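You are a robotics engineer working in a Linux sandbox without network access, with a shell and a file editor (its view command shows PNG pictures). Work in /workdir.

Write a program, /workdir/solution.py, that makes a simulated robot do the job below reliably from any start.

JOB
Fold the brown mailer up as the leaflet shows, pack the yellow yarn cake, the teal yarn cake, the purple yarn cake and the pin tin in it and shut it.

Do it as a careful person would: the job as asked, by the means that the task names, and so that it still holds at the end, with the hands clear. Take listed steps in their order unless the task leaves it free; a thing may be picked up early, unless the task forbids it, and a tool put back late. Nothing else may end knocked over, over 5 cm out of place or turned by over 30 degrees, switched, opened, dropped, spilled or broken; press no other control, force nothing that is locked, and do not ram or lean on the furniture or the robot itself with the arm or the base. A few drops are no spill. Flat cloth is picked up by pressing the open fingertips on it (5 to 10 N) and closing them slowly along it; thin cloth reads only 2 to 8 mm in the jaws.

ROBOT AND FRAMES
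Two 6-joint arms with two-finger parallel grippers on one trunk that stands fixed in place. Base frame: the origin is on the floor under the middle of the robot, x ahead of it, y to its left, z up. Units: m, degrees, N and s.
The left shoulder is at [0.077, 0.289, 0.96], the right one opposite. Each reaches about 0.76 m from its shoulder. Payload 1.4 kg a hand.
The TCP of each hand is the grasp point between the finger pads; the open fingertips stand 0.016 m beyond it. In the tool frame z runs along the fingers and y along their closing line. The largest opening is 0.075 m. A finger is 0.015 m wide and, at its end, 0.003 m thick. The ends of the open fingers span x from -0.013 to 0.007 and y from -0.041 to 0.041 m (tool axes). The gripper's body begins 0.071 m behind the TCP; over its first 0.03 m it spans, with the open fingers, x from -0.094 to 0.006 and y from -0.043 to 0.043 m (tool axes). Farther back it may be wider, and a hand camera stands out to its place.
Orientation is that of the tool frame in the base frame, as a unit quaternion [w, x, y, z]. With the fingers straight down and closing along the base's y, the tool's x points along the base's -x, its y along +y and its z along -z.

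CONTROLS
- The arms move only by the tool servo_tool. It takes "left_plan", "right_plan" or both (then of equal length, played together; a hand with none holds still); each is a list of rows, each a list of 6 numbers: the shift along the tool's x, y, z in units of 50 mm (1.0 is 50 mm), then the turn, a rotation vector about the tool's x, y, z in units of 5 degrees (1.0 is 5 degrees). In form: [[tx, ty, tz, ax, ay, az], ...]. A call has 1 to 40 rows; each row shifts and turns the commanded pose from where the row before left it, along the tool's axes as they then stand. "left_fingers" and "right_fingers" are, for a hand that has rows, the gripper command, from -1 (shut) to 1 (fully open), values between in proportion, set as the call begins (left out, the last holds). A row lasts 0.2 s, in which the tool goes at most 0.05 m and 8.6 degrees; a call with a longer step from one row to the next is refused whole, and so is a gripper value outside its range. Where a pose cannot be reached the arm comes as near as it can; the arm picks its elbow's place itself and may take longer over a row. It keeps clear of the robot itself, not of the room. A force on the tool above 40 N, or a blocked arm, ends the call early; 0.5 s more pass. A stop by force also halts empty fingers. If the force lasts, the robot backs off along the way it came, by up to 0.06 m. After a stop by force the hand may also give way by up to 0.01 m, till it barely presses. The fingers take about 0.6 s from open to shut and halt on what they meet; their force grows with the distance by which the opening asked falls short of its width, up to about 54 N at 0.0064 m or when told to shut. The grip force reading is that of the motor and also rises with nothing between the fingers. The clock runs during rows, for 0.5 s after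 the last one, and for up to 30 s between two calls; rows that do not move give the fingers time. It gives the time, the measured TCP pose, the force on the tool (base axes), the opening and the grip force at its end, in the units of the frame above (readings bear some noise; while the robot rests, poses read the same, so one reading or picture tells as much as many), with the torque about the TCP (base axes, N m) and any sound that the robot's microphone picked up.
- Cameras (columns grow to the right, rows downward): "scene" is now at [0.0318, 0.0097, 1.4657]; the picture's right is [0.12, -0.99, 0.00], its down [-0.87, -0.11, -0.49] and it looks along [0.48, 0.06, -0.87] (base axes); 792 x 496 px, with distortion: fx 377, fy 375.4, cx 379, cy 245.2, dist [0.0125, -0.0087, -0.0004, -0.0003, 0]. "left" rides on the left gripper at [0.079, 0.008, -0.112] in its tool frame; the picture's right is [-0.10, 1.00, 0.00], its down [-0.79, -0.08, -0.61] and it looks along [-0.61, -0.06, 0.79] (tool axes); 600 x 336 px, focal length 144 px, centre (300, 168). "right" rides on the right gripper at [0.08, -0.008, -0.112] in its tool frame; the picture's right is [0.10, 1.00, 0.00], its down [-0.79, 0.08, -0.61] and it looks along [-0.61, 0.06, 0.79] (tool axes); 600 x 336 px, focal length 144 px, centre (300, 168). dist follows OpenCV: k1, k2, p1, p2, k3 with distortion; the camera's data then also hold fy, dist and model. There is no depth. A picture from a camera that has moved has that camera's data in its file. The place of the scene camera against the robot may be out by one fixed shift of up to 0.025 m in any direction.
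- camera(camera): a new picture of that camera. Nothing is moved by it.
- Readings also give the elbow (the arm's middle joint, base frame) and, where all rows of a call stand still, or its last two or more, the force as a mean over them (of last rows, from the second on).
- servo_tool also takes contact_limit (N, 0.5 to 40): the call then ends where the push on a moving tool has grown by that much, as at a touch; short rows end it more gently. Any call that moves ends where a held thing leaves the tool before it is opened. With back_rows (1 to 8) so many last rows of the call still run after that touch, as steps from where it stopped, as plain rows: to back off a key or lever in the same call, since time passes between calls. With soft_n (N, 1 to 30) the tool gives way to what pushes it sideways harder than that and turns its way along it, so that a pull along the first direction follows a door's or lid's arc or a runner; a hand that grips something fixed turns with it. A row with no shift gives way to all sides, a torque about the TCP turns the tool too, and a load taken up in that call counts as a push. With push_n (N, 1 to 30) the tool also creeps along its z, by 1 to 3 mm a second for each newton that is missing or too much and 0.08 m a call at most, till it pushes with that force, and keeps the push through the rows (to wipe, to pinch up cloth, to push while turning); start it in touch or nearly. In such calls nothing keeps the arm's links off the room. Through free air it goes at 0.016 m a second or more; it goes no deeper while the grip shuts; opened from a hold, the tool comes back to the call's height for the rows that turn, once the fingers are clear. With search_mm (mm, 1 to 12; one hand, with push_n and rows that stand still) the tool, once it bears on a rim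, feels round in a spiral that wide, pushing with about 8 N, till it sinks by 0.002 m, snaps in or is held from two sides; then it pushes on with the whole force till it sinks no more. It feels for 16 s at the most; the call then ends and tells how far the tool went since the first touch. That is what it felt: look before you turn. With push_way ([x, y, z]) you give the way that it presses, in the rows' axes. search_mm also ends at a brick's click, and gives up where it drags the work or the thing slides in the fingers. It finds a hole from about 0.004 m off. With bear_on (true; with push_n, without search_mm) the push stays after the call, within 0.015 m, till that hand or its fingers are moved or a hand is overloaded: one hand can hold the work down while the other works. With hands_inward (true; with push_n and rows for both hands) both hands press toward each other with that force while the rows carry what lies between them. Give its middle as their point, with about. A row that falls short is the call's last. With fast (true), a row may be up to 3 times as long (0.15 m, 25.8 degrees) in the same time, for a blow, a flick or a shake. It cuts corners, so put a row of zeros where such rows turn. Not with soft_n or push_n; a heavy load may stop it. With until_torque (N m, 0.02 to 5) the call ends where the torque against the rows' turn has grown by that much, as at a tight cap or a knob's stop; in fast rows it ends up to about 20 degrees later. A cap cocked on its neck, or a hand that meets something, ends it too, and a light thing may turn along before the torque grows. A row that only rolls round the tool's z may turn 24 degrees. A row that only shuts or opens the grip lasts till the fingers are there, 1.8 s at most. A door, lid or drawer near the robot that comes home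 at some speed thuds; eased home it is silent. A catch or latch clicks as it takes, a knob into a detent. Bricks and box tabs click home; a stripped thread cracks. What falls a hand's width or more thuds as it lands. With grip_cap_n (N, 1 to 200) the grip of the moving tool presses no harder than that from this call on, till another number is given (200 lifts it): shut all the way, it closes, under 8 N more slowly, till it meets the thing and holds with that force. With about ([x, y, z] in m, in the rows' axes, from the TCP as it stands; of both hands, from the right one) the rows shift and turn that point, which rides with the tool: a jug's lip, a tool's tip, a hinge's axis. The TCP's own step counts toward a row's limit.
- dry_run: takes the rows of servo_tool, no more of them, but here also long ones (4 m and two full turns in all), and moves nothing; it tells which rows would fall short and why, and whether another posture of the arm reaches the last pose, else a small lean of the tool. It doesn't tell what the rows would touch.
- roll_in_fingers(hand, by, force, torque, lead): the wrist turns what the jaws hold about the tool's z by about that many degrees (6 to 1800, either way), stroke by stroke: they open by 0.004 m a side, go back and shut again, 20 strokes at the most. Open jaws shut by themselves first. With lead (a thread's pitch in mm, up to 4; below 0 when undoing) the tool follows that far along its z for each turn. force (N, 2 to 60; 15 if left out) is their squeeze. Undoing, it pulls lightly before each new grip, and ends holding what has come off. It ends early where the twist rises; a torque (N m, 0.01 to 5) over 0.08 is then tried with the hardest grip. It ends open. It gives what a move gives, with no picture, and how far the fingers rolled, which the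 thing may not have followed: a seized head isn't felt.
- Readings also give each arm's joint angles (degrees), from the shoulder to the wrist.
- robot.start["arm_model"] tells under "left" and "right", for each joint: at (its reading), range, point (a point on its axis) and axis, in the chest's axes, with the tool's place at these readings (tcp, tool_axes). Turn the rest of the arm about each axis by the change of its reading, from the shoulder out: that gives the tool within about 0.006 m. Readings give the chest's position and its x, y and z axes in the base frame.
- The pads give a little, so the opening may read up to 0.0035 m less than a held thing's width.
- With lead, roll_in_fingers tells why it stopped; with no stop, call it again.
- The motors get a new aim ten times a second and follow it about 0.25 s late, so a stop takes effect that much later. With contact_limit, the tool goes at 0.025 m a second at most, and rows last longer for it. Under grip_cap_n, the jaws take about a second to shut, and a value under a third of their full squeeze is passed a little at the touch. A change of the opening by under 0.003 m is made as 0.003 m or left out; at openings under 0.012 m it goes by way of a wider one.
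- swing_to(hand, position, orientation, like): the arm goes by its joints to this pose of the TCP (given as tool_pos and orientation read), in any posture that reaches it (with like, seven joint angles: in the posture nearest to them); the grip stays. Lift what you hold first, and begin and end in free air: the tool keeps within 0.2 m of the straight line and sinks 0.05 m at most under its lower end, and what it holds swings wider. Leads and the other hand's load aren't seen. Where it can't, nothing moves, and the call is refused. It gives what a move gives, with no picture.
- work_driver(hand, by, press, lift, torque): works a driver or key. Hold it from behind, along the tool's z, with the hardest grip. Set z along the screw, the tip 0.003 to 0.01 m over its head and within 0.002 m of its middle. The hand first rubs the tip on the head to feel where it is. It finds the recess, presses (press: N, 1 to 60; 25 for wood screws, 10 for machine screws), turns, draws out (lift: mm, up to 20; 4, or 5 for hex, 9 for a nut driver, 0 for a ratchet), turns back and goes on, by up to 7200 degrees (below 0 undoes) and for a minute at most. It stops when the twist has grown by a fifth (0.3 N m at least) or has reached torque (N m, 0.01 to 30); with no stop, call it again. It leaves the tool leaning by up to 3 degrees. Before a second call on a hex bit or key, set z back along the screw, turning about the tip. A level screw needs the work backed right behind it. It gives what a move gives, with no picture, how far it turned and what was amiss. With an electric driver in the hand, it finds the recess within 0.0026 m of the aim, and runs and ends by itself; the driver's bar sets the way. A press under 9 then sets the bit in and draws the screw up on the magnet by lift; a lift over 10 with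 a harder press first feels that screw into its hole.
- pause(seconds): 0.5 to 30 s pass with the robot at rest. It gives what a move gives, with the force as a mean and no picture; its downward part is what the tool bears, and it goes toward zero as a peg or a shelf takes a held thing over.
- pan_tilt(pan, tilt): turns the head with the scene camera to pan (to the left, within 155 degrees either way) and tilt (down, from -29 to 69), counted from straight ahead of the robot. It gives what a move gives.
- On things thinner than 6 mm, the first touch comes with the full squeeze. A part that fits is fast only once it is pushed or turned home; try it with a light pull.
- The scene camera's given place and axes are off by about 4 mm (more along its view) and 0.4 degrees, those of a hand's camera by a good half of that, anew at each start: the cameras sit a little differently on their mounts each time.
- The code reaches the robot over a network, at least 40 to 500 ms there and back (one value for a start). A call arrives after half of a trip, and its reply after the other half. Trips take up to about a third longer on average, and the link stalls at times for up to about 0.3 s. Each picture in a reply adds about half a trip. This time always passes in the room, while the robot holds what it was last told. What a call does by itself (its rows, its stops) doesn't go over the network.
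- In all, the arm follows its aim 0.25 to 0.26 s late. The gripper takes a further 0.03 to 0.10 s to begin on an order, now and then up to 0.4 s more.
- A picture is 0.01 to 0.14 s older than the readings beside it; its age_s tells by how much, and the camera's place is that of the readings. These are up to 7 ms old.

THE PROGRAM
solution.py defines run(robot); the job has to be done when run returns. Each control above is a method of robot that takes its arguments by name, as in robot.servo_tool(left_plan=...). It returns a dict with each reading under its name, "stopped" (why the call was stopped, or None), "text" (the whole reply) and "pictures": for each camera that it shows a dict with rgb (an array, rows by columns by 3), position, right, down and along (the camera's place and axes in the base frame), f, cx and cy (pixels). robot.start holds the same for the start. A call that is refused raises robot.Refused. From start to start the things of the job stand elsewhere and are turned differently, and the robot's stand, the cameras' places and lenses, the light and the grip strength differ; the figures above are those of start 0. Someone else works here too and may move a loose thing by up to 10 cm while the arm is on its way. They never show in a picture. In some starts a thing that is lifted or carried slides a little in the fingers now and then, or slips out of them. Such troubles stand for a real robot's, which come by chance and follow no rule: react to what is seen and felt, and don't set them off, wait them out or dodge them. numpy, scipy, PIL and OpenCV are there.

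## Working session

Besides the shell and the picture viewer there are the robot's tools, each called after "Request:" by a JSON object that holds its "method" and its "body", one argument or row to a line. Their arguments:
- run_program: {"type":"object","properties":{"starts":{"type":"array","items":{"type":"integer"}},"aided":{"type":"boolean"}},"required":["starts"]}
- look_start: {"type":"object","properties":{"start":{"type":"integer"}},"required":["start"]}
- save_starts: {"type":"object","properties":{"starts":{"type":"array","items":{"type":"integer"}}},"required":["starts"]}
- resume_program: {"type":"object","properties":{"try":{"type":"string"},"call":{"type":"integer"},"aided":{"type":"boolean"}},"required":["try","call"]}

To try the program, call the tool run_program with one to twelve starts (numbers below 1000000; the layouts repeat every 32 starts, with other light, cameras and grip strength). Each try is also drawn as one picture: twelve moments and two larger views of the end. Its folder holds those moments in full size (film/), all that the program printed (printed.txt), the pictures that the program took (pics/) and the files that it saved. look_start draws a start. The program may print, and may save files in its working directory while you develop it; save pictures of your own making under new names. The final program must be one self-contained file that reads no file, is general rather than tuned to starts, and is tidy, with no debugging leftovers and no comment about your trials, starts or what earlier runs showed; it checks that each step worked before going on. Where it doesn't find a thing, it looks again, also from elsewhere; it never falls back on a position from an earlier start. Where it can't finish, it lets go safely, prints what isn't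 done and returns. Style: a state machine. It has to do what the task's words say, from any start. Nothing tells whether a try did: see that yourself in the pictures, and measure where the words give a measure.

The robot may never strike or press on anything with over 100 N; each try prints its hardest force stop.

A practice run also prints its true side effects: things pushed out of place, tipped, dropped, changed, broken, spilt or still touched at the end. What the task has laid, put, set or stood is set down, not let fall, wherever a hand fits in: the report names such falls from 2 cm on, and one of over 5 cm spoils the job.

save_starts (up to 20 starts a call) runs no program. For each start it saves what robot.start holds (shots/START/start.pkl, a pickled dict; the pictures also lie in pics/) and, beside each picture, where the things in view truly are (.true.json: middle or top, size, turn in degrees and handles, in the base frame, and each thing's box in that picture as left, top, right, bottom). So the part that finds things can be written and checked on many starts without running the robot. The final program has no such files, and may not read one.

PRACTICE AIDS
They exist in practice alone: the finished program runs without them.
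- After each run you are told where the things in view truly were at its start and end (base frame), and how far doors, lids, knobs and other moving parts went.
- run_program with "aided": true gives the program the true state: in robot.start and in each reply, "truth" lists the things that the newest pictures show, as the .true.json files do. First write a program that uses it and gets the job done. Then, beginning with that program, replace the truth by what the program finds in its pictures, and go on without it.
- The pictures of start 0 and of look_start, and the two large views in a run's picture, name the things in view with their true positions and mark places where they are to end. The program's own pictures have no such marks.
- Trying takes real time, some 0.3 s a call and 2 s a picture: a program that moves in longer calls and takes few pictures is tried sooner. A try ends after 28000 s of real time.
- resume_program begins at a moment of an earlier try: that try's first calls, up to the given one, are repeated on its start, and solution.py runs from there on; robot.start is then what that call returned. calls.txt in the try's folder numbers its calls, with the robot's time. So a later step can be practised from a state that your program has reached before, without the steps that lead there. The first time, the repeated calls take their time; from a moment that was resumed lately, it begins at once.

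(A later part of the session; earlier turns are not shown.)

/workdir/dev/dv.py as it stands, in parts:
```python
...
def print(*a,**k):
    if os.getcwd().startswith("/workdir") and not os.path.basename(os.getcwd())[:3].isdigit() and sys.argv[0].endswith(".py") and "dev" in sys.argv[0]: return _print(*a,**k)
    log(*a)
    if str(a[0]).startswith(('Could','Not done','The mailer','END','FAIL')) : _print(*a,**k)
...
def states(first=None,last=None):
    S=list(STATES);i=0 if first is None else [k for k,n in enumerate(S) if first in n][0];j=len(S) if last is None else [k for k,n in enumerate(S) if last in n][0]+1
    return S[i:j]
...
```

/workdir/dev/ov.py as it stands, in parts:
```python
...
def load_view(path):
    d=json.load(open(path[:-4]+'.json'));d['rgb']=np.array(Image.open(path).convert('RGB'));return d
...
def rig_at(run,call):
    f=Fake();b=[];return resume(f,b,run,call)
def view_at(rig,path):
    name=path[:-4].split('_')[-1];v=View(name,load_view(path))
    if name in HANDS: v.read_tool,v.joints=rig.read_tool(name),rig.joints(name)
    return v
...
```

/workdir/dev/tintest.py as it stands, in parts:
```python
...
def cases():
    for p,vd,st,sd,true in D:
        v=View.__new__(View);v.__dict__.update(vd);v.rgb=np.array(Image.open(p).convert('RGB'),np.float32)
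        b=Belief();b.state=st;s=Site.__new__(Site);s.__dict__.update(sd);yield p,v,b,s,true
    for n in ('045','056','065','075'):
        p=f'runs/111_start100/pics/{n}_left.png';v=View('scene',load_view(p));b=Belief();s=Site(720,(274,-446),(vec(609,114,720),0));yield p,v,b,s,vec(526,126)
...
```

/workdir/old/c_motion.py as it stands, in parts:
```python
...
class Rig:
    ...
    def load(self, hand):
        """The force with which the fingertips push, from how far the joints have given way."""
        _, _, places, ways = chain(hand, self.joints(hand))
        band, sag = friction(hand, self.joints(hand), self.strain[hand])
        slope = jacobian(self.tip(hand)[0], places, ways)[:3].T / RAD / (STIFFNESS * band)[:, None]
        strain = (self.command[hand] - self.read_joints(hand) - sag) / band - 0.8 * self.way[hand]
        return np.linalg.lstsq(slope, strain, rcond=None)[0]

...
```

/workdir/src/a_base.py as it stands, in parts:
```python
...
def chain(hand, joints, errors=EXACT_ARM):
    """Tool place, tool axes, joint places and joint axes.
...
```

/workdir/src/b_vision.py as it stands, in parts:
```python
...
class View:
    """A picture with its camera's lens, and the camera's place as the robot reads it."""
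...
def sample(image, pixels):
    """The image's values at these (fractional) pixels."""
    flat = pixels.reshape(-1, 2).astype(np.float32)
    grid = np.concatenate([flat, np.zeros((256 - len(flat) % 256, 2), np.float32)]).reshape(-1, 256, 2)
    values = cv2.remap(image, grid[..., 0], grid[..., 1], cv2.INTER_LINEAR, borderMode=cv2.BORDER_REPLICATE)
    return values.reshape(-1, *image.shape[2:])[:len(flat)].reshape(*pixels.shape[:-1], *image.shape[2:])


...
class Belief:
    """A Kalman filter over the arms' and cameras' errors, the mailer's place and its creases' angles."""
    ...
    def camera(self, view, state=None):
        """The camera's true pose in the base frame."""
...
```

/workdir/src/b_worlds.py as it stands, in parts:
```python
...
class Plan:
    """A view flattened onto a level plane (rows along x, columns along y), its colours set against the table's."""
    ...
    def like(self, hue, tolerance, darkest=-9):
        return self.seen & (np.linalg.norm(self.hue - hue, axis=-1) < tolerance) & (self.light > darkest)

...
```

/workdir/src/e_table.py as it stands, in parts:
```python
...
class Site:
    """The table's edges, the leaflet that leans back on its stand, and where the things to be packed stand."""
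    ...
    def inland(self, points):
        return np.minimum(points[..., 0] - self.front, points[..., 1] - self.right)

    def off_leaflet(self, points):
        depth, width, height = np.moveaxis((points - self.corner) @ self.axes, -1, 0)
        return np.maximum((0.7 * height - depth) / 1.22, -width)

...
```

```bash
cd /workdir; cat runs/144_start215/log.txt | cut -c1-220 | head -40; echo; cat runs/144_start217/log.txt | cut -c1-260; ls runs/144_start215/pics | head -50; cat src/b_worlds.py
```

```text
[0] t0 >> find the blank
[5] t6 >> gauge the arms
  [6] box[ 349. -102.   -6.] e[-10.8   7.8   0. ]
  [33] box[ 349. -102.   -6.] e[-4.6 -0.5 -0. ]
  [34] box[ 349. -102.   -6.] e[-4.6 -0.4 -0. ]
Could not gauge the arms at the work place: the pin tin is not to be seen
  [55] box[ 349. -102.   -6.] e[-4.7 -0.5 -0. ]
Could not gauge the arms at the work place: the pin tin is not to be seen
  [76] box[ 349. -102.   -6.] e[-4.7 -0.5 -0. ]
Could not gauge the arms at the work place: the pin tin is not to be seen
  [97] box[ 349. -102.   -6.] e[-4.6 -0.5 -0. ]
Could not gauge the arms at the work place: the pin tin is not to be seen
Not done: gauge the arms at the work place; lift the lid's edge; lift the right edge; lift the left edge; lift the front edge; raise the back wall; raise the front wall; fold the right ears in; fold the left ears in; rai
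END call 116

[0] t0 >> find the blank
[5] t5 >> gauge the arms
  [6] box[364. -82. 135.] e[-15.1  -2.8  -0.5]
  [33] box[364. -82. 135.] e[-0.5 -0.7 -0.7]
  [34] box[364. -82. 135.] e[-0.5 -0.7 -0.7]
  [41] took purple yarn cake left w41.3 at [379.8 212.1] e [0.8 1.1]
  [47] box[364. -82. 135.] e[-0.5 -0.6 -0.7]
   ![50] None ["right hand out of reach, approached as far as the arm can: row 4 (row 4: the arm would meet the robot's body; short by 0.004 m and 0.0 degrees)"]
   ![51] None ["right hand out of reach, approached as far as the arm can: row 1 (row 1: the arm would meet the robot's body; short by 0.021 m and 1.0 degrees)"]
   ![52] None ["right hand out of reach, approached as far as the arm can: row 1 (row 1: the arm would meet the robot's body; short by 0.041 m and 1.0 degrees)"]
   ![53] None ["right hand out of reach, approached as far as the arm can: row 1 (row 1: the arm would meet the robot's body; short by 0.024 m and 0.0 degrees)"]
  [53] took yellow yarn cake right w51.2 at [ 226.9 -277.1] e [-2.1  1.9]
   ![54] stopped in row 3 (right hand): the force on the tool passed its limit at 78 N (the readings are from after the stop); the commanded pose is now the measured one ['stopped in row 3 (right hand): the force on the tool passed its limit at 78 N (the readi
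Could not gauge the arms at the work place: stopped in row 3 (right hand): the force on the tool passed its limit at 78 N (the readings are from after the stop); the commanded pose is now the measured one
   ![56] stopped in row 9 (right hand): the force on the tool passed its limit at 44 N (the readings are from after the stop); the commanded pose is now the measured one ['stopped in row 9 (right hand): the force on the tool passed its limit at 44 N (the readi
Could not gauge the arms at the work place: stopped in row 9 (right hand): the force on the tool passed its limit at 44 N (the readings are from after the stop); the commanded pose is now the measured one
   ![58] stopped in row 7 (right hand): the force on the tool passed its limit at 46 N (the readings are from after the stop); the commanded pose is now the measured one ['stopped in row 7 (right hand): the force on the tool passed its limit at 46 N (the readi
Could not gauge the arms at the work place: stopped in row 7 (right hand): the force on the tool passed its limit at 46 N (the readings are from after the stop); the commanded pose is now the measured one
   ![60] stopped in row 8 (right hand): the force on the tool passed its limit at 46 N (the readings are from after the stop); the commanded pose is now the measured one ['stopped in row 8 (right hand): the force on the tool passed its limit at 46 N (the readi
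Could not gauge the arms at the work place: stopped in row 8 (right hand): the force on the tool passed its limit at 46 N (the readings are from after the stop); the commanded pose is now the measured one
   ![62] stopped in row 7 (right hand): the force on the tool passed its limit at 47 N (the readings are from after the stop); the commanded pose is now the measured one ['stopped in row 7 (right hand): the force on the tool passed its limit at 47 N (the readi
Could not take the hands away: stopped in row 7 (right hand): the force on the tool passed its limit at 47 N (the readings are from after the stop); the commanded pose is now the measured one
Not done: gauge the arms at the work place; lift the lid's edge; lift the right edge; lift the left edge; lift the front edge; raise the back wall; raise the front wall; fold the right ears in; fold the left ears in; raise the left wall; raise the right wall; 
END call 62
000_left.json
000_left.png
000_right.json
000_right.png
000_scene.json
000_scene.png
006_scene.json
006_scene.png
007_scene.json
007_scene.png
009_left.json
009_left.png
012_left.json
012_left.png
014_left.json
014_left.png
017_left.json
017_left.png
019_left.json
019_left.png
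022_left.json
022_left.png
026_right.json
026_right.png
028_right.json
028_right.png
031_right.json
031_right.png
033_right.json
033_right.png
036_right.json
036_right.png
038_right.json
038_right.png
041_scene.json
041_scene.png
042_scene.json
042_scene.png
043_scene.json
043_scene.png
045_scene.json
045_scene.png
047_scene.json
047_scene.png
049_scene.json
049_scene.png
051_left.json
051_left.png
055_right.json
055_right.png


# ---------------------------------------------------------------- finding things

RADIUS = 21.0
THINGS = {  # height, and hue against the table's: log(red / green), log(green / blue)
    "pin tin": (20, (0.03, 0.08)),
    "purple yarn cake": (28, (0.66, -0.73)),
    "yellow yarn cake": (28, (0.25, 1.42)),
    "teal yarn cake": (28, (-1.1, -0.07)),
}
BROWN = (0.16, 0.24)


class Plan:
    """A view flattened onto a level plane (rows along x, columns along y), its colours set against the table's."""

    def __init__(self, view, pose, height, centre, half, cell):
        xs, ys = (middle + np.arange(-span, span + 0.1, cell) for middle, span in zip(centre, half))
        self.cell = cell
        self.points = np.stack(np.meshgrid(xs, ys, [height], indexing="ij"), -1)[:, :, 0]
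        self.pixels = view.project(self.points, pose)
        self.seen = view.inside(self.pixels, 1) & ((self.points - pose[0]) @ pose[1][:, 2] > 20)
        shade = np.log((sample(view.rgb, self.pixels) + 4) / (table_colour(view, pose, height) + 4))
        self.hue, self.light = shade[..., :2] - shade[..., 1:], shade[..., 1]

    def like(self, hue, tolerance, darkest=-9):
        return self.seen & (np.linalg.norm(self.hue - hue, axis=-1) < tolerance) & (self.light > darkest)

    def brown(self):
        return self.like(BROWN, 0.12, -1.3)

    def bare(self):
        return self.like((0, 0), 0.07, -0.8)


def match_mailer(view, belief, centre, half, yaws):
    """The place and yaw at which the mailer, folded as it is believed to be, best covers what is brown."""
    pose, size = belief.camera(view), 380
    plan = Plan(view, pose, belief["table"][0], centre, np.add(half, size), 4)
    evidence = plan.brown().astype(np.float32) - plan.bare()
    pose = belief.camera_on_box(view)
    model = Plan(view, pose, 0, (0, 0), (size, size), 4)
    outline = sample(draw_mailer(view, pose, panel_frames(belief.angles()), 1), model.pixels) * model.seen
    pattern = (2.0 * outline - cv2.dilate(outline, np.ones((11, 11)))).astype(np.float32)
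    best = []
    for yaw in yaws:
        turned = cv2.warpAffine(pattern, cv2.getRotationMatrix2D((size / 4, size / 4), yaw, 1), pattern.shape)
        _, score, _, (column, row) = cv2.minMaxLoc(cv2.matchTemplate(evidence, turned, cv2.TM_CCORR))
        best.append((score, *plan.points[row + size // 4, column + size // 4, :2], yaw))
    return vec(*max(best)[1:])


def centroid(points):
    """The middle and the area of the convex hull of these pixels."""
    moments = cv2.moments(cv2.convexHull(points.astype(np.float32)))
    area = max(moments["m00"], 1e-6)
    return vec(moments["m10"], moments["m01"]) / area, area


def find_yarn(pose, plan, allowed, height, hue):
    """Where a yarn cake stands: its blob of colour is matched with the outline of a cylinder."""
    mask = cv2.medianBlur((plan.like(hue, 0.5 * np.linalg.norm(hue)) & allowed).astype(np.uint8), 3)
    count, labels, stats, _ = cv2.connectedComponentsWithStats(cv2.dilate(mask, np.ones((3, 3))))
    if count < 2:
        return None
    blob = (labels == 1 + stats[1:, cv2.CC_STAT_AREA].argmax()) & (mask > 0)
    middle, area = centroid(plan.points[blob][:, :2])
    around = np.array([(*rz(angle)[:2, 0] * (RADIUS - 1), z) for angle in range(0, 360, 15) for z in (2, height - 1)])
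    level = plan.points[0, 0, 2]
    foot = vec(*middle, level - height)
    for _ in range(3):
        rays = foot + around - pose[0]
        modelled, full = centroid((pose[0] + rays * (level - pose[0][2]) / rays[:, 2:])[:, :2])
        foot[:2] += middle - modelled
    return foot[:2] if 0.6 < area / full < 1.6 else None


def find_tin(plan, allowed, hue):
    """Where the tin stands: its lid is a pale disc with dark lettering and a darker ring all round it."""
    light = cv2.GaussianBlur(plan.light, (0, 0), 1 / plan.cell)

    def ring(image, radius):
        return np.array([np.roll(image, np.round(rz(angle)[:2, 0] * radius / plan.cell).astype(int), (0, 1))
                         for angle in np.arange(0, 360, 22.5)])

    lid = ring(light, 16)
    steps = np.minimum(lid - np.min([ring(light, radius) for radius in (20, 22, 24)], axis=0), 0.4)
    pale = ring(plan.like(hue, 0.25, -0.8), 16).mean(0) > 0.8
    lettered = np.median(lid, axis=0) - cv2.blur(light, (14 // plan.cell + 1,) * 2) > 0.02
    even = np.ptp(np.percentile(lid, (20, 80), axis=0), axis=0) < 0.15
    clear = (np.abs(ring(light, 36) - ring(light, 42)) < 0.12).mean(0) > 0.4
    score = np.where(allowed & pale & lettered & even & clear, np.percentile(steps, 20, axis=0) + steps.mean(0), 0) / 2
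    near = np.linalg.norm(plan.points - plan.points.reshape(-1, 3)[score.argmax()], axis=-1) < 6
    weight = np.maximum(score - 0.8 * score.max(), 0) * near
    return np.average(plan.points[near][:, :2], axis=0, weights=weight[near]) if score.max() > 0.135 else None


def find_thing(view, belief, site, name, centre=(450, 0), half=(300, 600)):
    """The foot of a thing that stands on the table within this window, or None."""
    (height, hue), pose, table = THINGS[name], belief.camera(view), belief["table"][0]
    plan = Plan(view, pose, table + height, centre[:2], half, 2 if half[0] > 150 else 1)
    allowed = (site.inland(plan.points) > -15) & (site.off_leaflet(plan.points) > -5)
    place = find_tin(plan, allowed, hue) if name == "pin tin" else find_yarn(pose, plan, allowed, height, hue)
    return None if place is None else vec(*place, table)


def find_table(view, belief):
    """How far the table reaches towards the robot (x) and to the right (y); beyond lies a darker, grained floor."""
    plan = Plan(view, belief.camera(view), belief["table"][0], (400, -50), (260, 550), 2)
    grain = cv2.blur(np.abs(plan.light - cv2.blur(plan.light, (5, 5))), (5, 5))
    top = (plan.bare() & (grain < 0.02)).astype(float) - (~plan.brown() & ((grain > 0.03) | (plan.light < -1)))
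    xs, ys = plan.points[:, 0, 0], plan.points[0, :, 1]

    def edge(profile, places):
        rise = np.convolve(profile, np.r_[np.ones(12), -np.ones(12)], "valid")
        return places[rise.argmax() + 12]

    front = edge(top[xs < 400][:, np.abs(ys - 100) < 350].mean(1), xs)
    return front, edge(top[(xs > front) & (xs < front + 120)][:, ys < -200].mean(0), ys)


def find_leaflet(view, belief):
    """The near right corner of the leaflet's stand and its yaw, from the large brown drawing in that corner."""
    plan = Plan(view, belief.camera(view), belief["table"][0], (680, 250), (220, 350), 2)
    mailer = draw_mailer(view, belief.camera_on_box(view), panel_frames(belief.angles()), 1)
    mask = plan.like((0.22, 0.32), 0.22, -1.8) & (sample(cv2.dilate(mailer, np.ones((7, 7))), plan.pixels) == 0)
    count, labels, stats, _ = cv2.connectedComponentsWithStats(cv2.medianBlur(mask.astype(np.uint8), 5))
    wide = [i for i in range(1, count) if stats[i, cv2.CC_STAT_AREA] * plan.cell ** 2 > 7500]
    if not wide:
        return None
    drawing = min((plan.points[labels == i] for i in wide), key=lambda points: points[:, :2].mean())
    yaws = np.arange(-25, 30, 0.5)
    depths = [drawing @ rz(yaw)[:, 0] for yaw in yaws]
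    yaw = yaws[np.argmax([np.sum(np.clip(np.percentile(depth, 0.3) + 6 - depth, 0, 6)) for depth in depths])]
    local = drawing @ rz(yaw)
    near = np.percentile(local[:, 0], 0.3)
    right = np.percentile(local[local[:, 0] < near + 20, 1], 1)
    return rz(yaw) @ vec(near - 17, right - 22, belief["table"][0]), yaw
```

```bash
cd /workdir; ls runs/144_start215/pics | sed -n 40,140p | grep png | tr '\n' ' '; cat dev/ov.py; ls dev; python3 - <<'E'
import cv2,numpy as np
r='runs/144_start215/pics/'
import glob
f=sorted(glob.glob(r+'*scene.png'))
print(f[:12])
E
```

```text
043_scene.png 045_scene.png 047_scene.png 049_scene.png 051_left.png 055_right.png 059_left.png 063_right.png 066_scene.png 067_scene.png 069_scene.png 071_scene.png 073_scene.png 075_left.png 079_right.png 082_left.png 086_right.png 090_scene.png 091_scene.png 093_scene.png 095_scene.png 097_scene.png 099_left.png 103_right.png 106_left.png 110_right.png 114_scene.png 115_scene.png 117_scene.png 119_scene.png 121_scene.png 123_left.png 126_right.png 130_left.png 134_right.png exec(open('/workdir/dev/ck.py').read())
import json
from PIL import Image
def load_view(path):
    d=json.load(open(path[:-4]+'.json'));d['rgb']=np.array(Image.open(path).convert('RGB'));return d
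class Fake:
    start=None;Refused=Exception
def rig_at(run,call):
    f=Fake();b=[];return resume(f,b,run,call)
def view_at(rig,path):
    name=path[:-4].split('_')[-1];v=View(name,load_view(path))
    if name in HANDS: v.read_tool,v.joints=rig.read_tool(name),rig.joints(name)
    return v
def topdown(v,pose,S=0.25,z=720,X=(900,100),Y=(750,-650)):
    xs,ys=np.meshgrid(np.arange(X[0],X[1],-1/S),np.arange(Y[0],Y[1],-1/S),indexing='ij')
    uv=v.project(np.stack([xs,ys,0*xs+z],-1),pose).astype(np.float32)
    return cv2.remap(v.rgb,uv[...,0],uv[...,1],cv2.INTER_LINEAR).astype(np.uint8)
__pycache__
a.png
b.png
beliefs.pkl
body.pkl
build.sh
cal_0.334.pkl
cal_0.349.pkl
cal_0.406.pkl
calfit.pkl
cases.pkl
ck.py
devsol.sh
dv.py
e1.py
e2.py
ed.py
feas.py
geo.py
k0.py
k1.py
k2.py
last.sh
layouts.pkl
lib.py
load.txt
looks.py
m.png
m2.png
model.py
mont.py
ov.py
p_pry.py
p_roll.py
pry_exp.py
rec.py
rec1.pkl
rect.py
side.pkl
st_back140.pkl
st_cal12.pkl
st_cal16.pkl
st_home12.pkl
st_home12b.pkl
st_under12.pkl
st_underlid.pkl
st_up12.pkl
st_up12b.pkl
surv.py
t1.py
t10.py
t11.py
t12.py
t13.py
t14.py
t15.py
t16.py
t17.py
t18.py
t19.py
t2.py
t20.py
t21.py
t22.py
t23.py
t3.py
t4.py
t5.py
t6.py
t7.py
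t8.py
t9.py
tinset.pkl
tinset.py
tintest.py
['runs/144_start215/pics/000_scene.png', 'runs/144_start215/pics/006_scene.png', 'runs/144_start215/pics/007_scene.png', 'runs/144_start215/pics/041_scene.png', 'runs/144_start215/pics/042_scene.png', 'runs/144_start215/pics/043_scene.png', 'runs/144_start215/pics/045_scene.png', 'runs/144_start215/pics/047_scene.png', 'runs/144_start215/pics/049_scene.png', 'runs/144_start215/pics/066_scene.png', 'runs/144_start215/pics/067_scene.png', 'runs/144_start215/pics/069_scene.png']
```

View /workdir/runs/144_start215/pics/043_scene.png

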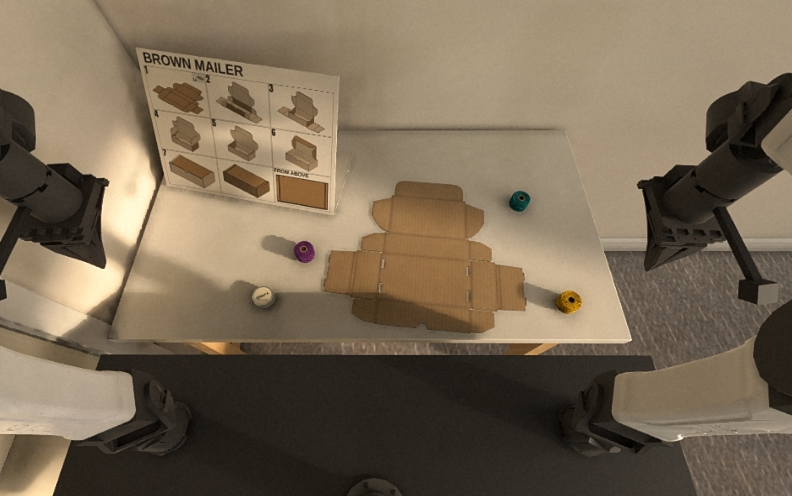

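```bash
cd /workdir; cat dev/tinset.py; echo ------; cat dev/tintest.py; cat dev/ck.py
```

```text
exec(open('/workdir/dev/ov.py').read())
out=[]
for d in sorted(glob.glob('runs/*/states.pkl')):
    d=os.path.dirname(d);run=os.path.basename(d)
    if int(run[:3])<88: continue
    S=pickle.load(open(d+'/states.pkl','rb'))
    calls=[int(l.split()[0]) for l in open(d+'/calls.txt') if l.split()[-1]=='camera']
    pics=sorted([p for p in glob.glob(d+'/pics/*.png') if not os.path.basename(p).startswith('000')],key=lambda p:int(os.path.basename(p).split('_')[0]))
    nscene=0
    for c,p in zip(calls[::-1],pics[::-1]):
        if c-1 not in S: continue
        nxt=[k for k in S if k>=c]
        if not nxt: continue
        n,T,ang,dd,b=pickle.loads(S[c-1]);T2=pickle.loads(S[min(nxt)])[1]
        if not dd.get('site') or 'pin tin' not in T2: continue
        name=p[:-4].split('_')[-1]
        takes=name!='scene' and 'pin tin' not in dd['site']['things'] and 'pin tin' not in dd['site']['packed'] and len(dd['site']['things'])>0
        if name=='scene':
            if not dd['site']['things'] or dd.get('shape',{}).get('tuck',0)>10: continue
            nscene+=1
            if nscene%5!=1: continue
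        elif not takes: continue
        try: rig=rig_at(run,c-1)
        except Exception as e: continue
        v=view_at(rig,p);true=vec(*T2['pin tin']['centre'])*1000
        off=rig.belief['box'][:2]-vec(*T2['brown mailer']['centre'][:2])*1000
        if np.linalg.norm(off)>25: continue
        out.append((p,{k:x for k,x in v.__dict__.items() if k!='rgb'},rig.belief.state,rig.site.__dict__,true[:2]+off))
print(len(out),sum('scene' not in o[0] for o in out))
pickle.dump(out,open('dev/tinset.pkl','wb'))
------
exec(open('/workdir/dev/ov.py').read())
D=pickle.load(open('dev/tinset.pkl','rb'))
def cases():
    for p,vd,st,sd,true in D:
        v=View.__new__(View);v.__dict__.update(vd);v.rgb=np.array(Image.open(p).convert('RGB'),np.float32)
        b=Belief();b.state=st;s=Site.__new__(Site);s.__dict__.update(sd);yield p,v,b,s,true
    for n in ('045','056','065','075'):
        p=f'runs/111_start100/pics/{n}_left.png';v=View('scene',load_view(p));b=Belief();s=Site(720,(274,-446),(vec(609,114,720),0));yield p,v,b,s,vec(526,126)
if __name__=='__main__':
    tiles=[]
    for p,v,b,s,true in cases():
        if 'scene' in p and len(sys.argv)<2: continue
        f=find_thing(v,b,s,'pin tin',true,(130,130));e=None if f is None else f[:2]-true
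        if e is None or np.linalg.norm(e)>4: print(p,e)
        if 'scene' not in p or e is None or np.linalg.norm(e)>4:
            pl=Plan(v,b.camera(v),740,true,(50,50),1);im=sample(v.rgb,pl.pixels).clip(0,255).astype(np.uint8).copy()
            if f is not None: cv2.circle(im,tuple(np.round((f[:2]-true+50)[::-1]).astype(int)),2,(255,0,0),-1)
            tiles.append(im)
    tiles+=[tiles[0]*0]*(-len(tiles)%12)
    Image.fromarray(np.vstack([np.hstack(tiles[i:i+12]) for i in range(0,len(tiles),12)])).save('dev/m.png')
# clearance checker (dev only)
exec(open('/workdir/dev/dv.py').read())
def _t(z): return np.interp(z,[-76,-36,0],[27,10,3])
def _xs(z): return np.interp(z,[-69,-51,0],[-94,-50,-7])
def finger_pts(w):
    P=[]
    for z in np.r_[0:-70:-4]:
        xs=np.linspace(6,_xs(z),max(3,int((6-_xs(z))/6)))
        for s in(1,-1):
            for x in xs:
                P+= [(x,s*w/2,z),(x,s*(w/2+_t(z)),z)]
    return np.array(P)
def box_pts(lo,hi,st=10):
    g=[np.linspace(a,b,max(2,int((b-a)/st)+1)) for a,b in zip(lo,hi)]
    P=np.stack(np.meshgrid(*g),-1).reshape(-1,3)
    return P[((P==np.array(lo))|(P==np.array(hi))).any(1)]
BODY=box_pts((-94,-47,-111),(7,47,-71))
_a=np.linspace(0,2*np.pi,16,endpoint=False)
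BODY=np.r_[BODY,[(-44+34*np.cos(a),34*np.sin(a),z) for a in _a for z in (-120,-135,-150,-165)]]
def cam_pts(h):
    s=SIDE[h];return np.r_[box_pts((74,s*8-14,-153),(102,s*8+14,-125),7),[(x,0,-139-(88-x)*.15) for x in range(0,80,6)]]
_sph=np.array([unit(v) for v in np.random.RandomState(0).randn(60,3)])
FIELD={}
for n,(p,c,a,o) in PANELS.items():
    m=np.ones((900,900),np.uint8);cv2.fillPoly(m,[np.round((o+450)*8).astype(np.int32)],0,shift=3)
    FIELD[n]=cv2.distanceTransform(m,cv2.DIST_L2,5)
ORIGIN=vec(388,-22,720)
def parts(h,pose,w,origin=None):
    origin=ORIGIN if origin is None else origin
    p,R=pose;q,miss=solve_arm(h,(p+origin,R))
    pl=chain(h,q)[2]-origin
    f=finger_pts(w)
    out={'tip':f[f[:,2]>-13]@R.T+p,'fing':f[f[:,2]<=-13]@R.T+p,'body':BODY@R.T+p,'cam':cam_pts(h)@R.T+p,
         'wrist':np.concatenate([pl[j]+r*_sph for j,r in((3,42),(4,42),(5,34))]),
         'arm':np.concatenate([pl[2]+(pl[3]-pl[2])*k+35*_sph for k in(0,.2,.4,.6,.8)])}
    return out,q,miss
def clear(pts,angles,skip=()):
    res={}
    fr=panel_frames(angles)
    for part,P in pts.items():
        if part!='tip': res[part,'table']=P[:,2].min()-(0 if part!='fing' else -8)
        for n,(Q,o) in fr.items():
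            if n in skip or (part,n) in skip: continue
            L=(P-o)@Q;ij=np.clip(np.round(L[:,:2]+450).astype(int),0,899)
            d=np.hypot(FIELD[n][ij[:,1],ij[:,0]],np.maximum(np.abs(L[:,2]-1.5)-1.5,0))
            res[part,n]=d.min()
        if part in('wrist','body','cam'):
            B=P+ORIGIN;dx=B[:,0]-155;dz=B[:,2]-880;res[part,'plate']=(np.hypot(np.maximum(dx,0),np.maximum(dz,0))+np.minimum(np.maximum(dx,dz),0)).min()-(15 if part=='cam' else 0)-12
    return res
def hands_gap(a,b):
    from scipy.spatial import cKDTree
    return cKDTree(np.concatenate(list(a.values()))).query(np.concatenate(list(b.values())))[0].min()
def margin(q): return np.minimum(q-JOINT_LOW,JOINT_HIGH-q)
def rep(h,pose,w,angles,lim=8,tag='',other=None,skip=()):
    pts,q,miss=parts(h,pose,w);c=clear(pts,angles,skip)
    s=' '.join(f'{a}/{SHORT.get(b,b)}:{d:.0f}' for (a,b),d in sorted(c.items(),key=lambda t:t[1]) if d<lim)
    print(tag,f'q{np.round(q).astype(int)}','MISS %.0f'%miss if miss>1 else '',s,'gap%.0f'%hands_gap(pts,other) if other else '');return pts
def draw(angles,hands,views=((0,0),(90,0),(0,90)),S=1.3,size=400):
    ims=[]
    for az,el in views:
        V=rx(-90+el)@rz(90-az) ; im=np.full((size,size,3),255,np.uint8)
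        def pr(P):
            L=(np.asarray(P)-(20,0,70))@V.T;return np.stack([size/2+S*L[...,0],size/2-S*L[...,1]],-1)
        for n,(Q,o) in panel_frames(angles).items():
            Wp=np.c_[PANELS[n][3],np.full(len(PANELS[n][3]),1.5)]@Q.T+o
            cv2.polylines(im,[np.round(pr(Wp)).astype(np.int32)],True,(30,90,160),1,cv2.LINE_AA)
        for pts,col in zip(hands,((200,0,0),(0,140,0))):
            for k,P in pts.items():
                for u in pr(P): cv2.circle(im,tuple(np.round(u).astype(int)),0,col if k not in('wrist','arm') else (170,170,170),-1)
        ims.append(im)
    return np.hstack(ims)
def score(h,pose,w,angles,other=None,skip=(),cap=25):
    pts,q,miss=parts(h,pose,w);c=clear(pts,angles,skip)
    v=[d+(5 if a in('tip','fing') else 0) for (a,b),d in c.items()]+[margin(q).min()*1.5-miss*3]
    if other: v.append(hands_gap(pts,other)-4)
    return np.minimum(v,cap)
def search(f,lo,hi,n=150,rounds=5,seed=0,x0=None):
    rs=np.random.RandomState(seed);lo,hi=np.array(lo,float),np.array(hi,float)
    def val(x):
        v=np.concatenate(f(*x));return v.min()-0.02*np.maximum(12-v,0).sum()
    X=lo+(hi-lo)*rs.rand(n,len(lo))
    if x0 is not None: X[0]=x0
    V=np.array([val(x) for x in X])
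    for r in range(rounds):
        top=X[np.argsort(-V)[:5]];Y=np.clip(np.repeat(top,n//15,0)+rs.randn(5*(n//15),len(lo))*(hi-lo)*0.1*0.65**r,lo,hi)
        X=np.r_[X,Y];V=np.r_[V,[val(x) for x in Y]]
    for i in np.argsort(-V)[:4]: print(np.round(X[i]),round(V[i],1))
    return X[V.argmax()]
```

```bash
cd /workdir; cat > dev/t24.py <<'E'
exec(open('/workdir/dev/ov.py').read())
run=sys.argv[1];true=vec(*map(float,sys.argv[2].split(',')))
S=pickle.load(open(f'runs/{run}/states.pkl','rb'))
calls=[int(l.split()[0]) for l in open(f'runs/{run}/calls.txt') if l.split()[-1]=='camera']
pics=sorted([p for p in glob.glob(f'runs/{run}/pics/*.png') if not os.path.basename(p).startswith('000')],key=lambda p:int(os.path.basename(p).split('_')[0]))
tiles=[]
for c,p in list(zip(calls[::-1],pics[::-1]))[::-1]:
    k=int(os.path.basename(p)[:3])
    if not 42<=k<=63: continue
    rig=rig_at(run,c-1);v=view_at(rig,p);b=rig.belief
    plan=Plan(v,b.camera(v),b['table'][0]+20,true,(60,60),1)
    light = cv2.GaussianBlur(plan.light, (0, 0), 1 / plan.cell)
    def ring(image, radius):
        return np.array([np.roll(image, np.round(rz(angle)[:2, 0] * radius / plan.cell).astype(int), (0, 1)) for angle in np.arange(0, 360, 22.5)])
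    lid = ring(light, 16)
    steps = np.minimum(lid - np.min([ring(light, radius) for radius in (20, 22, 24)], axis=0), 0.4)
    sc=(np.percentile(steps, 20, axis=0) + steps.mean(0))/2
    sc[:45]=0;sc[75:]=0;sc[:,:45]=0;sc[:,75:]=0
    i=np.unravel_index(sc.argmax(),sc.shape)
    print(os.path.basename(p),i,'score %.2f'%sc[i],'hue',np.round(np.median(np.array([ring(plan.hue[...,j],16)[:,i[0],i[1]] for j in (0,1)]),1)*100),'light %.2f'%np.median(lid[:,i[0],i[1]]),
      'letter %.3f'%(np.median(lid, axis=0) - cv2.blur(light, (15,15)))[i],'even %.2f'%np.ptp(np.percentile(lid, (20, 80), axis=0), axis=0)[i],'clear',(np.abs(ring(light, 36) - ring(light, 42)) < 0.12).mean(0)[i])
    tiles.append(cv2.resize(sample(v.rgb,plan.pixels).clip(0,255).astype(np.uint8),None,fx=1.5,fy=1.5))
Image.fromarray(np.hstack(tiles)).save('dev/m.png')
E
python3 dev/t24.py 144_start215 301,233; grep -n "def table_colour" -A14 src/*.py
```

```text
042_scene.png (np.int64(58), np.int64(60)) score 0.39 hue [2. 6.] light -0.18 letter 0.083 even 0.48 clear 0.75
043_scene.png (np.int64(58), np.int64(57)) score 0.39 hue [2. 5.] light -0.13 letter 0.094 even 0.47 clear 0.75
045_scene.png (np.int64(60), np.int64(60)) score 0.39 hue [2. 7.] light -0.08 letter 0.149 even 0.43 clear 0.75
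047_scene.png (np.int64(58), np.int64(54)) score 0.36 hue [3. 7.] light -0.16 letter 0.020 even 0.46 clear 0.75
049_scene.png (np.int64(59), np.int64(58)) score 0.39 hue [2. 6.] light -0.17 letter 0.047 even 0.45 clear 0.8125
051_left.png (np.int64(58), np.int64(61)) score 0.35 hue [3. 8.] light -0.16 letter 0.028 even 0.49 clear 0.9375
055_right.png (np.int64(58), np.int64(56)) score 0.34 hue [2. 5.] light -0.12 letter 0.186 even 0.25 clear 0.875
059_left.png (np.int64(45), np.int64(45)) score 0.01 hue [0. 2.] light -0.03 letter -0.011 even 0.01 clear 0.875
063_right.png (np.int64(74), np.int64(74)) score 0.02 hue [-0.  1.] light -0.06 letter 0.017 even 0.34 clear 1.0
src/b_vision.py:46:def table_colour(view, pose, height):
src/b_vision.py-47-    """The table is the commonest pale thing within the arms' reach."""
src/b_vision.py-48-    points = np.stack(np.meshgrid(np.arange(250, 650, 8), np.arange(-350, 450, 8), [height]), -1).reshape(-1, 3)
src/b_vision.py-49-    pixels = view.project(points, pose)
src/b_vision.py-50-    keep = view.inside(pixels) & ((points - pose[0]) @ pose[1][:, 2] > 20)
src/b_vision.py-51-    colours = sample(view.rgb, pixels[keep]) if keep.sum() > 200 else view.rgb.reshape(-1, 3)
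src/b_vision.py-52-    low, high = np.percentile(colours[:, 2], (60, 85))
src/b_vision.py-53-    return np.median(colours[(colours[:, 2] >= low) & (colours[:, 2] <= high)], axis=0)
src/b_vision.py-54-
src/b_vision.py-55-
src/b_vision.py-56-def edge_samples(spacing=5.0):
src/b_vision.py-57-    """Points along the panels' edges, in pairs (lower and upper face), with panel numbers and directions."""
src/b_vision.py-58-    panel, points, ways = [], [], []
src/b_vision.py-59-    for number, (_, _, _, outline) in enumerate(PANELS.values()):
src/b_vision.py-60-        for a, b in zip(outline, np.roll(outline, -1, 0)):
```

View /workdir/dev/m.png

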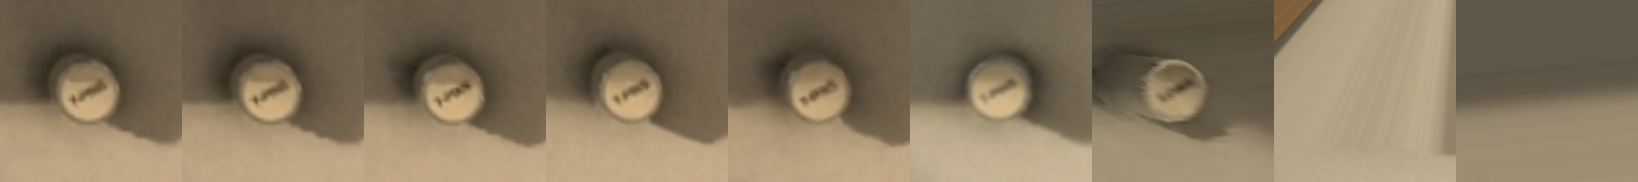

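```bash
cd /workdir; ls shots | tr '\n' ' '; cat dev/surv.py
```

```text
0 1 10 11 12 13 14 15 16 17 18 19 2 20 21 22 23 24 25 26 27 28 29 3 30 31 4 5 6 7 8 9 exec(open('/workdir/dev/ov.py').read())
LEAF={5:(574,417,17),20:(611,394,7),25:(593,399,7),2:(610,446,7),3:(639,453,6),6:(652,281,0),8:(677,361,-10),12:(704,352,9)}
def clean():
    out={}
    for d in sorted(glob.glob('/workdir/runs/*_start*')):
        n=int(os.path.basename(d)[:3]);s=int(d.split('start')[1])
        fs=sorted(glob.glob(d+'/pics/00[1-9]_scene.png'))
        if n>=88 and fs: out[s]=[f for f in fs if parked(f)][0]
    return out
def shot_truth(s):
    T={}
    for f in glob.glob(f'/workdir/shots/{s%32}/pics/*.true.json'):
        for t in json.load(open(f))['things']: T[t['name']]=t
    t=T['brown mailer'];return vec(t['centre'][0]*1000,t['centre'][1]*1000,wrap(t['yaw']+90)),{n:vec(*T[n]['centre'][:2],.72)*1000 for n in THINGS}
def first_belief(v):
    b=Belief();b.reset(WHERE['box'],(400,0,0),(100,100,30))
    p=match_mailer(v,b,(420,-50),(240,320),range(-180,180,4));b.reset(WHERE['box'],p,(10,10,4));b.update(v);return b
def parked(f):
    a=json.load(open(f[:-4]+'.json'))['along'];return abs(a[1])<.02 and abs(a[2]+.883)<.01
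```

Request:
{"method": "save_starts", "body": {
  "starts": [300,301,302,303,304,305,306,307,308,309,310,311,312,313,314,315,316,317,318,319]
}}

```text
shots/300: start.pkl, pics/000_scene.true.json, pics/000_right.true.json, pics/000_left.true.json
shots/301: start.pkl, pics/000_scene.true.json, pics/000_right.true.json, pics/000_left.true.json
shots/302: start.pkl, pics/000_scene.true.json, pics/000_right.true.json, pics/000_left.true.json
shots/303: start.pkl, pics/000_scene.true.json, pics/000_right.true.json, pics/000_left.true.json
shots/304: start.pkl, pics/000_scene.true.json, pics/000_right.true.json, pics/000_left.true.json
shots/305: start.pkl, pics/000_scene.true.json, pics/000_right.true.json, pics/000_left.true.json
shots/306: start.pkl, pics/000_scene.true.json, pics/000_right.true.json, pics/000_left.true.json
shots/307: start.pkl, pics/000_scene.true.json, pics/000_right.true.json, pics/000_left.true.json
shots/308: start.pkl, pics/000_scene.true.json, pics/000_right.true.json, pics/000_left.true.json
shots/309: start.pkl, pics/000_scene.true.json, pics/000_right.true.json, pics/000_left.true.json
shots/310: start.pkl, pics/000_scene.true.json, pics/000_right.true.json, pics/000_left.true.json
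shots/311: start.pkl, pics/000_scene.true.json, pics/000_right.true.json, pics/000_left.true.json
shots/312: start.pkl, pics/000_scene.true.json, pics/000_right.true.json, pics/000_left.true.json
shots/313: start.pkl, pics/000_scene.true.json, pics/000_right.true.json, pics/000_left.true.json
shots/314: start.pkl, pics/000_scene.true.json, pics/000_right.true.json, pics/000_left.true.json
shots/315: start.pkl, pics/000_scene.true.json, pics/000_right.true.json, pics/000_left.true.json
shots/316: start.pkl, pics/000_scene.true.json, pics/000_right.true.json, pics/000_left.true.json
shots/317: start.pkl, pics/000_scene.true.json, pics/000_right.true.json, pics/000_left.true.json
shots/318: start.pkl, pics/000_scene.true.json, pics/000_right.true.json, pics/000_left.true.json
shots/319: start.pkl, pics/000_scene.true.json, pics/000_right.true.json, pics/000_left.true.json
```

Request:
{"method": "save_starts", "body": {
  "starts": [320,321,322,323,324,325,326,327,328,329,330,331,332,333,334,335,336,337,338,339]
}}

```text
shots/320: start.pkl, pics/000_scene.true.json, pics/000_right.true.json, pics/000_left.true.json
shots/321: start.pkl, pics/000_scene.true.json, pics/000_right.true.json, pics/000_left.true.json
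shots/322: start.pkl, pics/000_scene.true.json, pics/000_right.true.json, pics/000_left.true.json
shots/323: start.pkl, pics/000_scene.true.json, pics/000_right.true.json, pics/000_left.true.json
shots/324: start.pkl, pics/000_scene.true.json, pics/000_right.true.json, pics/000_left.true.json
shots/325: start.pkl, pics/000_scene.true.json, pics/000_right.true.json, pics/000_left.true.json
shots/326: start.pkl, pics/000_scene.true.json, pics/000_right.true.json, pics/000_left.true.json
shots/327: start.pkl, pics/000_scene.true.json, pics/000_right.true.json, pics/000_left.true.json
shots/328: start.pkl, pics/000_scene.true.json, pics/000_right.true.json, pics/000_left.true.json
shots/329: start.pkl, pics/000_scene.true.json, pics/000_right.true.json, pics/000_left.true.json
shots/330: start.pkl, pics/000_scene.true.json, pics/000_right.true.json, pics/000_left.true.json
shots/331: start.pkl, pics/000_scene.true.json, pics/000_right.true.json, pics/000_left.true.json
shots/332: start.pkl, pics/000_scene.true.json, pics/000_right.true.json, pics/000_left.true.json
shots/333: start.pkl, pics/000_scene.true.json, pics/000_right.true.json, pics/000_left.true.json
shots/334: start.pkl, pics/000_scene.true.json, pics/000_right.true.json, pics/000_left.true.json
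shots/335: start.pkl, pics/000_scene.true.json, pics/000_right.true.json, pics/000_left.true.json
shots/336: start.pkl, pics/000_scene.true.json, pics/000_right.true.json, pics/000_left.true.json
shots/337: start.pkl, pics/000_scene.true.json, pics/000_right.true.json, pics/000_left.true.json
shots/338: start.pkl, pics/000_scene.true.json, pics/000_right.true.json, pics/000_left.true.json
shots/339: start.pkl, pics/000_scene.true.json, pics/000_right.true.json, pics/000_left.true.json
```

Request:
{"method": "save_starts", "body": {
  "starts": [340,341,342,343,344,345,346,347,348,349,350,351,352,353,354,355,356,357,358,359]
}}

```text
shots/340: start.pkl, pics/000_scene.true.json, pics/000_right.true.json, pics/000_left.true.json
shots/341: start.pkl, pics/000_scene.true.json, pics/000_right.true.json, pics/000_left.true.json
shots/342: start.pkl, pics/000_scene.true.json, pics/000_right.true.json, pics/000_left.true.json
shots/343: start.pkl, pics/000_scene.true.json, pics/000_right.true.json, pics/000_left.true.json
shots/344: start.pkl, pics/000_scene.true.json, pics/000_right.true.json, pics/000_left.true.json
shots/345: start.pkl, pics/000_scene.true.json, pics/000_right.true.json, pics/000_left.true.json
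shots/346: start.pkl, pics/000_scene.true.json, pics/000_right.true.json, pics/000_left.true.json
shots/347: start.pkl, pics/000_scene.true.json, pics/000_right.true.json, pics/000_left.true.json
shots/348: start.pkl, pics/000_scene.true.json, pics/000_right.true.json, pics/000_left.true.json
shots/349: start.pkl, pics/000_scene.true.json, pics/000_right.true.json, pics/000_left.true.json
shots/350: start.pkl, pics/000_scene.true.json, pics/000_right.true.json, pics/000_left.true.json
shots/351: start.pkl, pics/000_scene.true.json, pics/000_right.true.json, pics/000_left.true.json
shots/352: start.pkl, pics/000_scene.true.json, pics/000_right.true.json, pics/000_left.true.json
shots/353: start.pkl, pics/000_scene.true.json, pics/000_right.true.json, pics/000_left.true.json
shots/354: start.pkl, pics/000_scene.true.json, pics/000_right.true.json, pics/000_left.true.json
shots/355: start.pkl, pics/000_scene.true.json, pics/000_right.true.json, pics/000_left.true.json
shots/356: start.pkl, pics/000_scene.true.json, pics/000_right.true.json, pics/000_left.true.json
shots/357: start.pkl, pics/000_scene.true.json, pics/000_right.true.json, pics/000_left.true.json
shots/358: start.pkl, pics/000_scene.true.json, pics/000_right.true.json, pics/000_left.true.json
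shots/359: start.pkl, pics/000_scene.true.json, pics/000_right.true.json, pics/000_left.true.json
```

```bash
cd /workdir; python3 - <<'E'
import cv2,numpy as np
T=[]
for s in range(300,360):
    im=cv2.imread(f'shots/{s}/pics/000_scene.png');im=cv2.resize(im,(198,124),interpolation=cv2.INTER_AREA)
    cv2.putText(im,str(s),(2,12),0,.4,(0,0,255));T.append(im)
cv2.imwrite('dev/m.png',np.vstack([np.hstack(T[i:i+8]+[T[0]*0]*(8-len(T[i:i+8]))) for i in range(0,60,8)]))
E
cat shots/300/pics/000_scene.true.json | head -c 900
```

```text
{"time_s": 0.0, "things": [{"name": "brown mailer", "centre": [0.384, -0.015, 0.721], "size": [0.196, 0.108, 0.003], "yaw": -78.0, "tilt": 0, "foot_top_z": [0.72, 0.723], "box": [364, 227, 448, 273]}, {"name": "yellow yarn cake", "centre": [0.503, -0.303, 0.734], "size": [0.042, 0.042, 0.028], "yaw": 29.0, "tilt": 0, "foot_top_z": [0.72, 0.748], "box": [515, 209, 535, 229]}, {"name": "brown mailer inside", "top": [0.388, -0.015, 0.723], "size": [0.152, 0.081], "yaw": -78.0}, {"name": "teal yarn cake", "centre": [0.309, -0.266, 0.734], "size": [0.042, 0.042, 0.028], "yaw": -35.0, "tilt": 0, "foot_top_z": [0.72, 0.748], "box": [501, 280, 523, 301]}, {"name": "purple yarn cake", "centre": [0.41, 0.251, 0.734], "size": [0.042, 0.042, 0.028], "yaw": -152.0, "tilt": 0, "foot_top_z": [0.72, 0.748]}, {"name": "pin tin", "centre": [0.492, 0.182, 0.73], "size": [0.042, 0.042, 0.02], "yaw": 15.0, "
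```

View /workdir/dev/m.png

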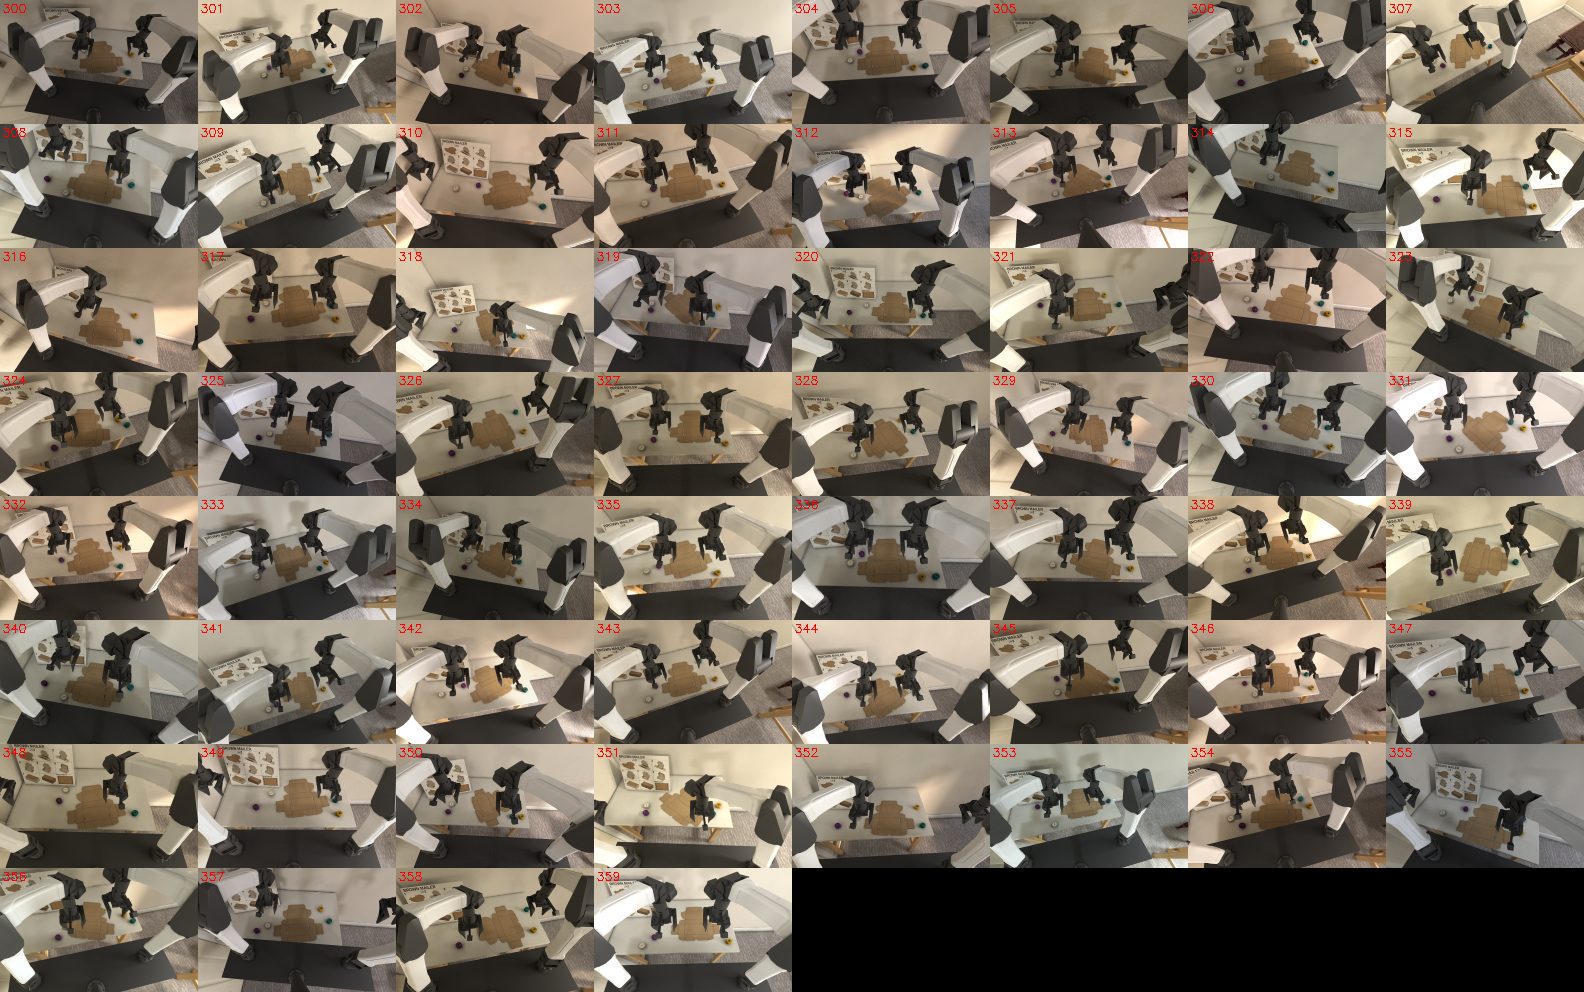

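```bash
cd /workdir; cat > dev/t25.py <<'E'
exec(open('/workdir/dev/tintest.py').read().split("if __name__")[0])
def more():
    for d in sorted(glob.glob('shots/*')):
        T={}
        for f in glob.glob(d+'/pics/*.true.json'):
            for t in json.load(open(f))['things']: T[t['name']]=t
        if 'pin tin' not in T: continue
        for cam in ('scene','left','right'):
            p=f'{d}/pics/000_{cam}.png'
            v=View('scene',load_view(p));b=Belief();s=Site(720,(200,-450),(vec(560,120,720),0))
            yield p,v,b,s,vec(*T['pin tin']['centre'][:2])*1000
    for run,true,ks in (('144_start215',vec(301,233),(42,43,45,47,49,51,55)),):
        calls=[int(l.split()[0]) for l in open(f'runs/{run}/calls.txt') if l.split()[-1]=='camera']
        pics=sorted([p for p in glob.glob(f'runs/{run}/pics/*.png') if not os.path.basename(p).startswith('000')],key=lambda p:int(os.path.basename(p).split('_')[0]))
        for c,p in zip(calls[::-1],pics[::-1]):
            if int(os.path.basename(p)[:3]) in ks:
                rig=rig_at(run,c-1);yield p,view_at(rig,p),rig.belief,rig.site,true
def feats(plan,hue=(0.03,0.08)):
    light = cv2.GaussianBlur(plan.light, (0, 0), 1 / plan.cell)
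    def ring(image, radius):
        return np.array([np.roll(image, np.round(rz(angle)[:2, 0] * radius / plan.cell).astype(int), (0, 1)) for angle in np.arange(0, 360, 22.5)])
    lid = ring(light, 16)
    steps = np.minimum(lid - np.min([ring(light, radius) for radius in (20, 22, 24)], axis=0), 0.4)
    sc=(np.percentile(steps, 20, axis=0) + steps.mean(0))/2
    return sc,dict(pale=ring(plan.like(hue, 0.25, -0.8), 16).mean(0),letter=np.median(lid, axis=0) - cv2.blur(light, (14 // plan.cell + 1,) * 2),
       even=np.ptp(np.percentile(lid, (20, 80), axis=0), axis=0),clear=(np.abs(ring(light, 36) - ring(light, 42)) < 0.12).mean(0),
       light=np.median(lid,axis=0),rough=np.median(np.abs(lid-np.roll(lid,1,0)),axis=0),rad=np.median(np.abs(lid-ring(light,13)),axis=0),mins=np.percentile(steps,7,axis=0),
       around=ring(plan.like((0,0),0.25,-1.2),32).mean(0))
if __name__=='__main__':
    out=[]
    for n,(p,v,b,s,true) in enumerate(itertools.chain(more(),(c for i,c in enumerate(cases()) if 'scene' not in c[0] or i%3==0))):
        plan=Plan(v,b.camera(v),b['table'][0]+20,(450,0),(300,600),2)
        sc,F=feats(plan)
        ok=(s.inland(plan.points)>-15)&(s.off_leaflet(plan.points)>-5)&(F['pale']>0.6)
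        sc=np.where(ok,sc,0).astype(np.float32)
        pk=(sc==cv2.dilate(sc,np.ones((9,9))))&(sc>0.07)
        for i in zip(*np.nonzero(pk)):
            e=np.linalg.norm(plan.points[i][:2]-true)
            pl=Plan(v,b.camera(v),740,plan.points[i][:2],(40,40),2) if sc[i]>.1 else None
            out.append((p,e,sc[i],{k:float(f[i]) for k,f in F.items()},plan.points[i][:2],None if pl is None else sample(v.rgb,pl.pixels).clip(0,255).astype(np.uint8)))
    print(n,len(out));pickle.dump(out,open('dev/cands.pkl','wb'))
E
time python3 dev/t25.py
```

```text
315 20126
real	3m33.989s
user	3m15.232s
sys	0m10.396s
```

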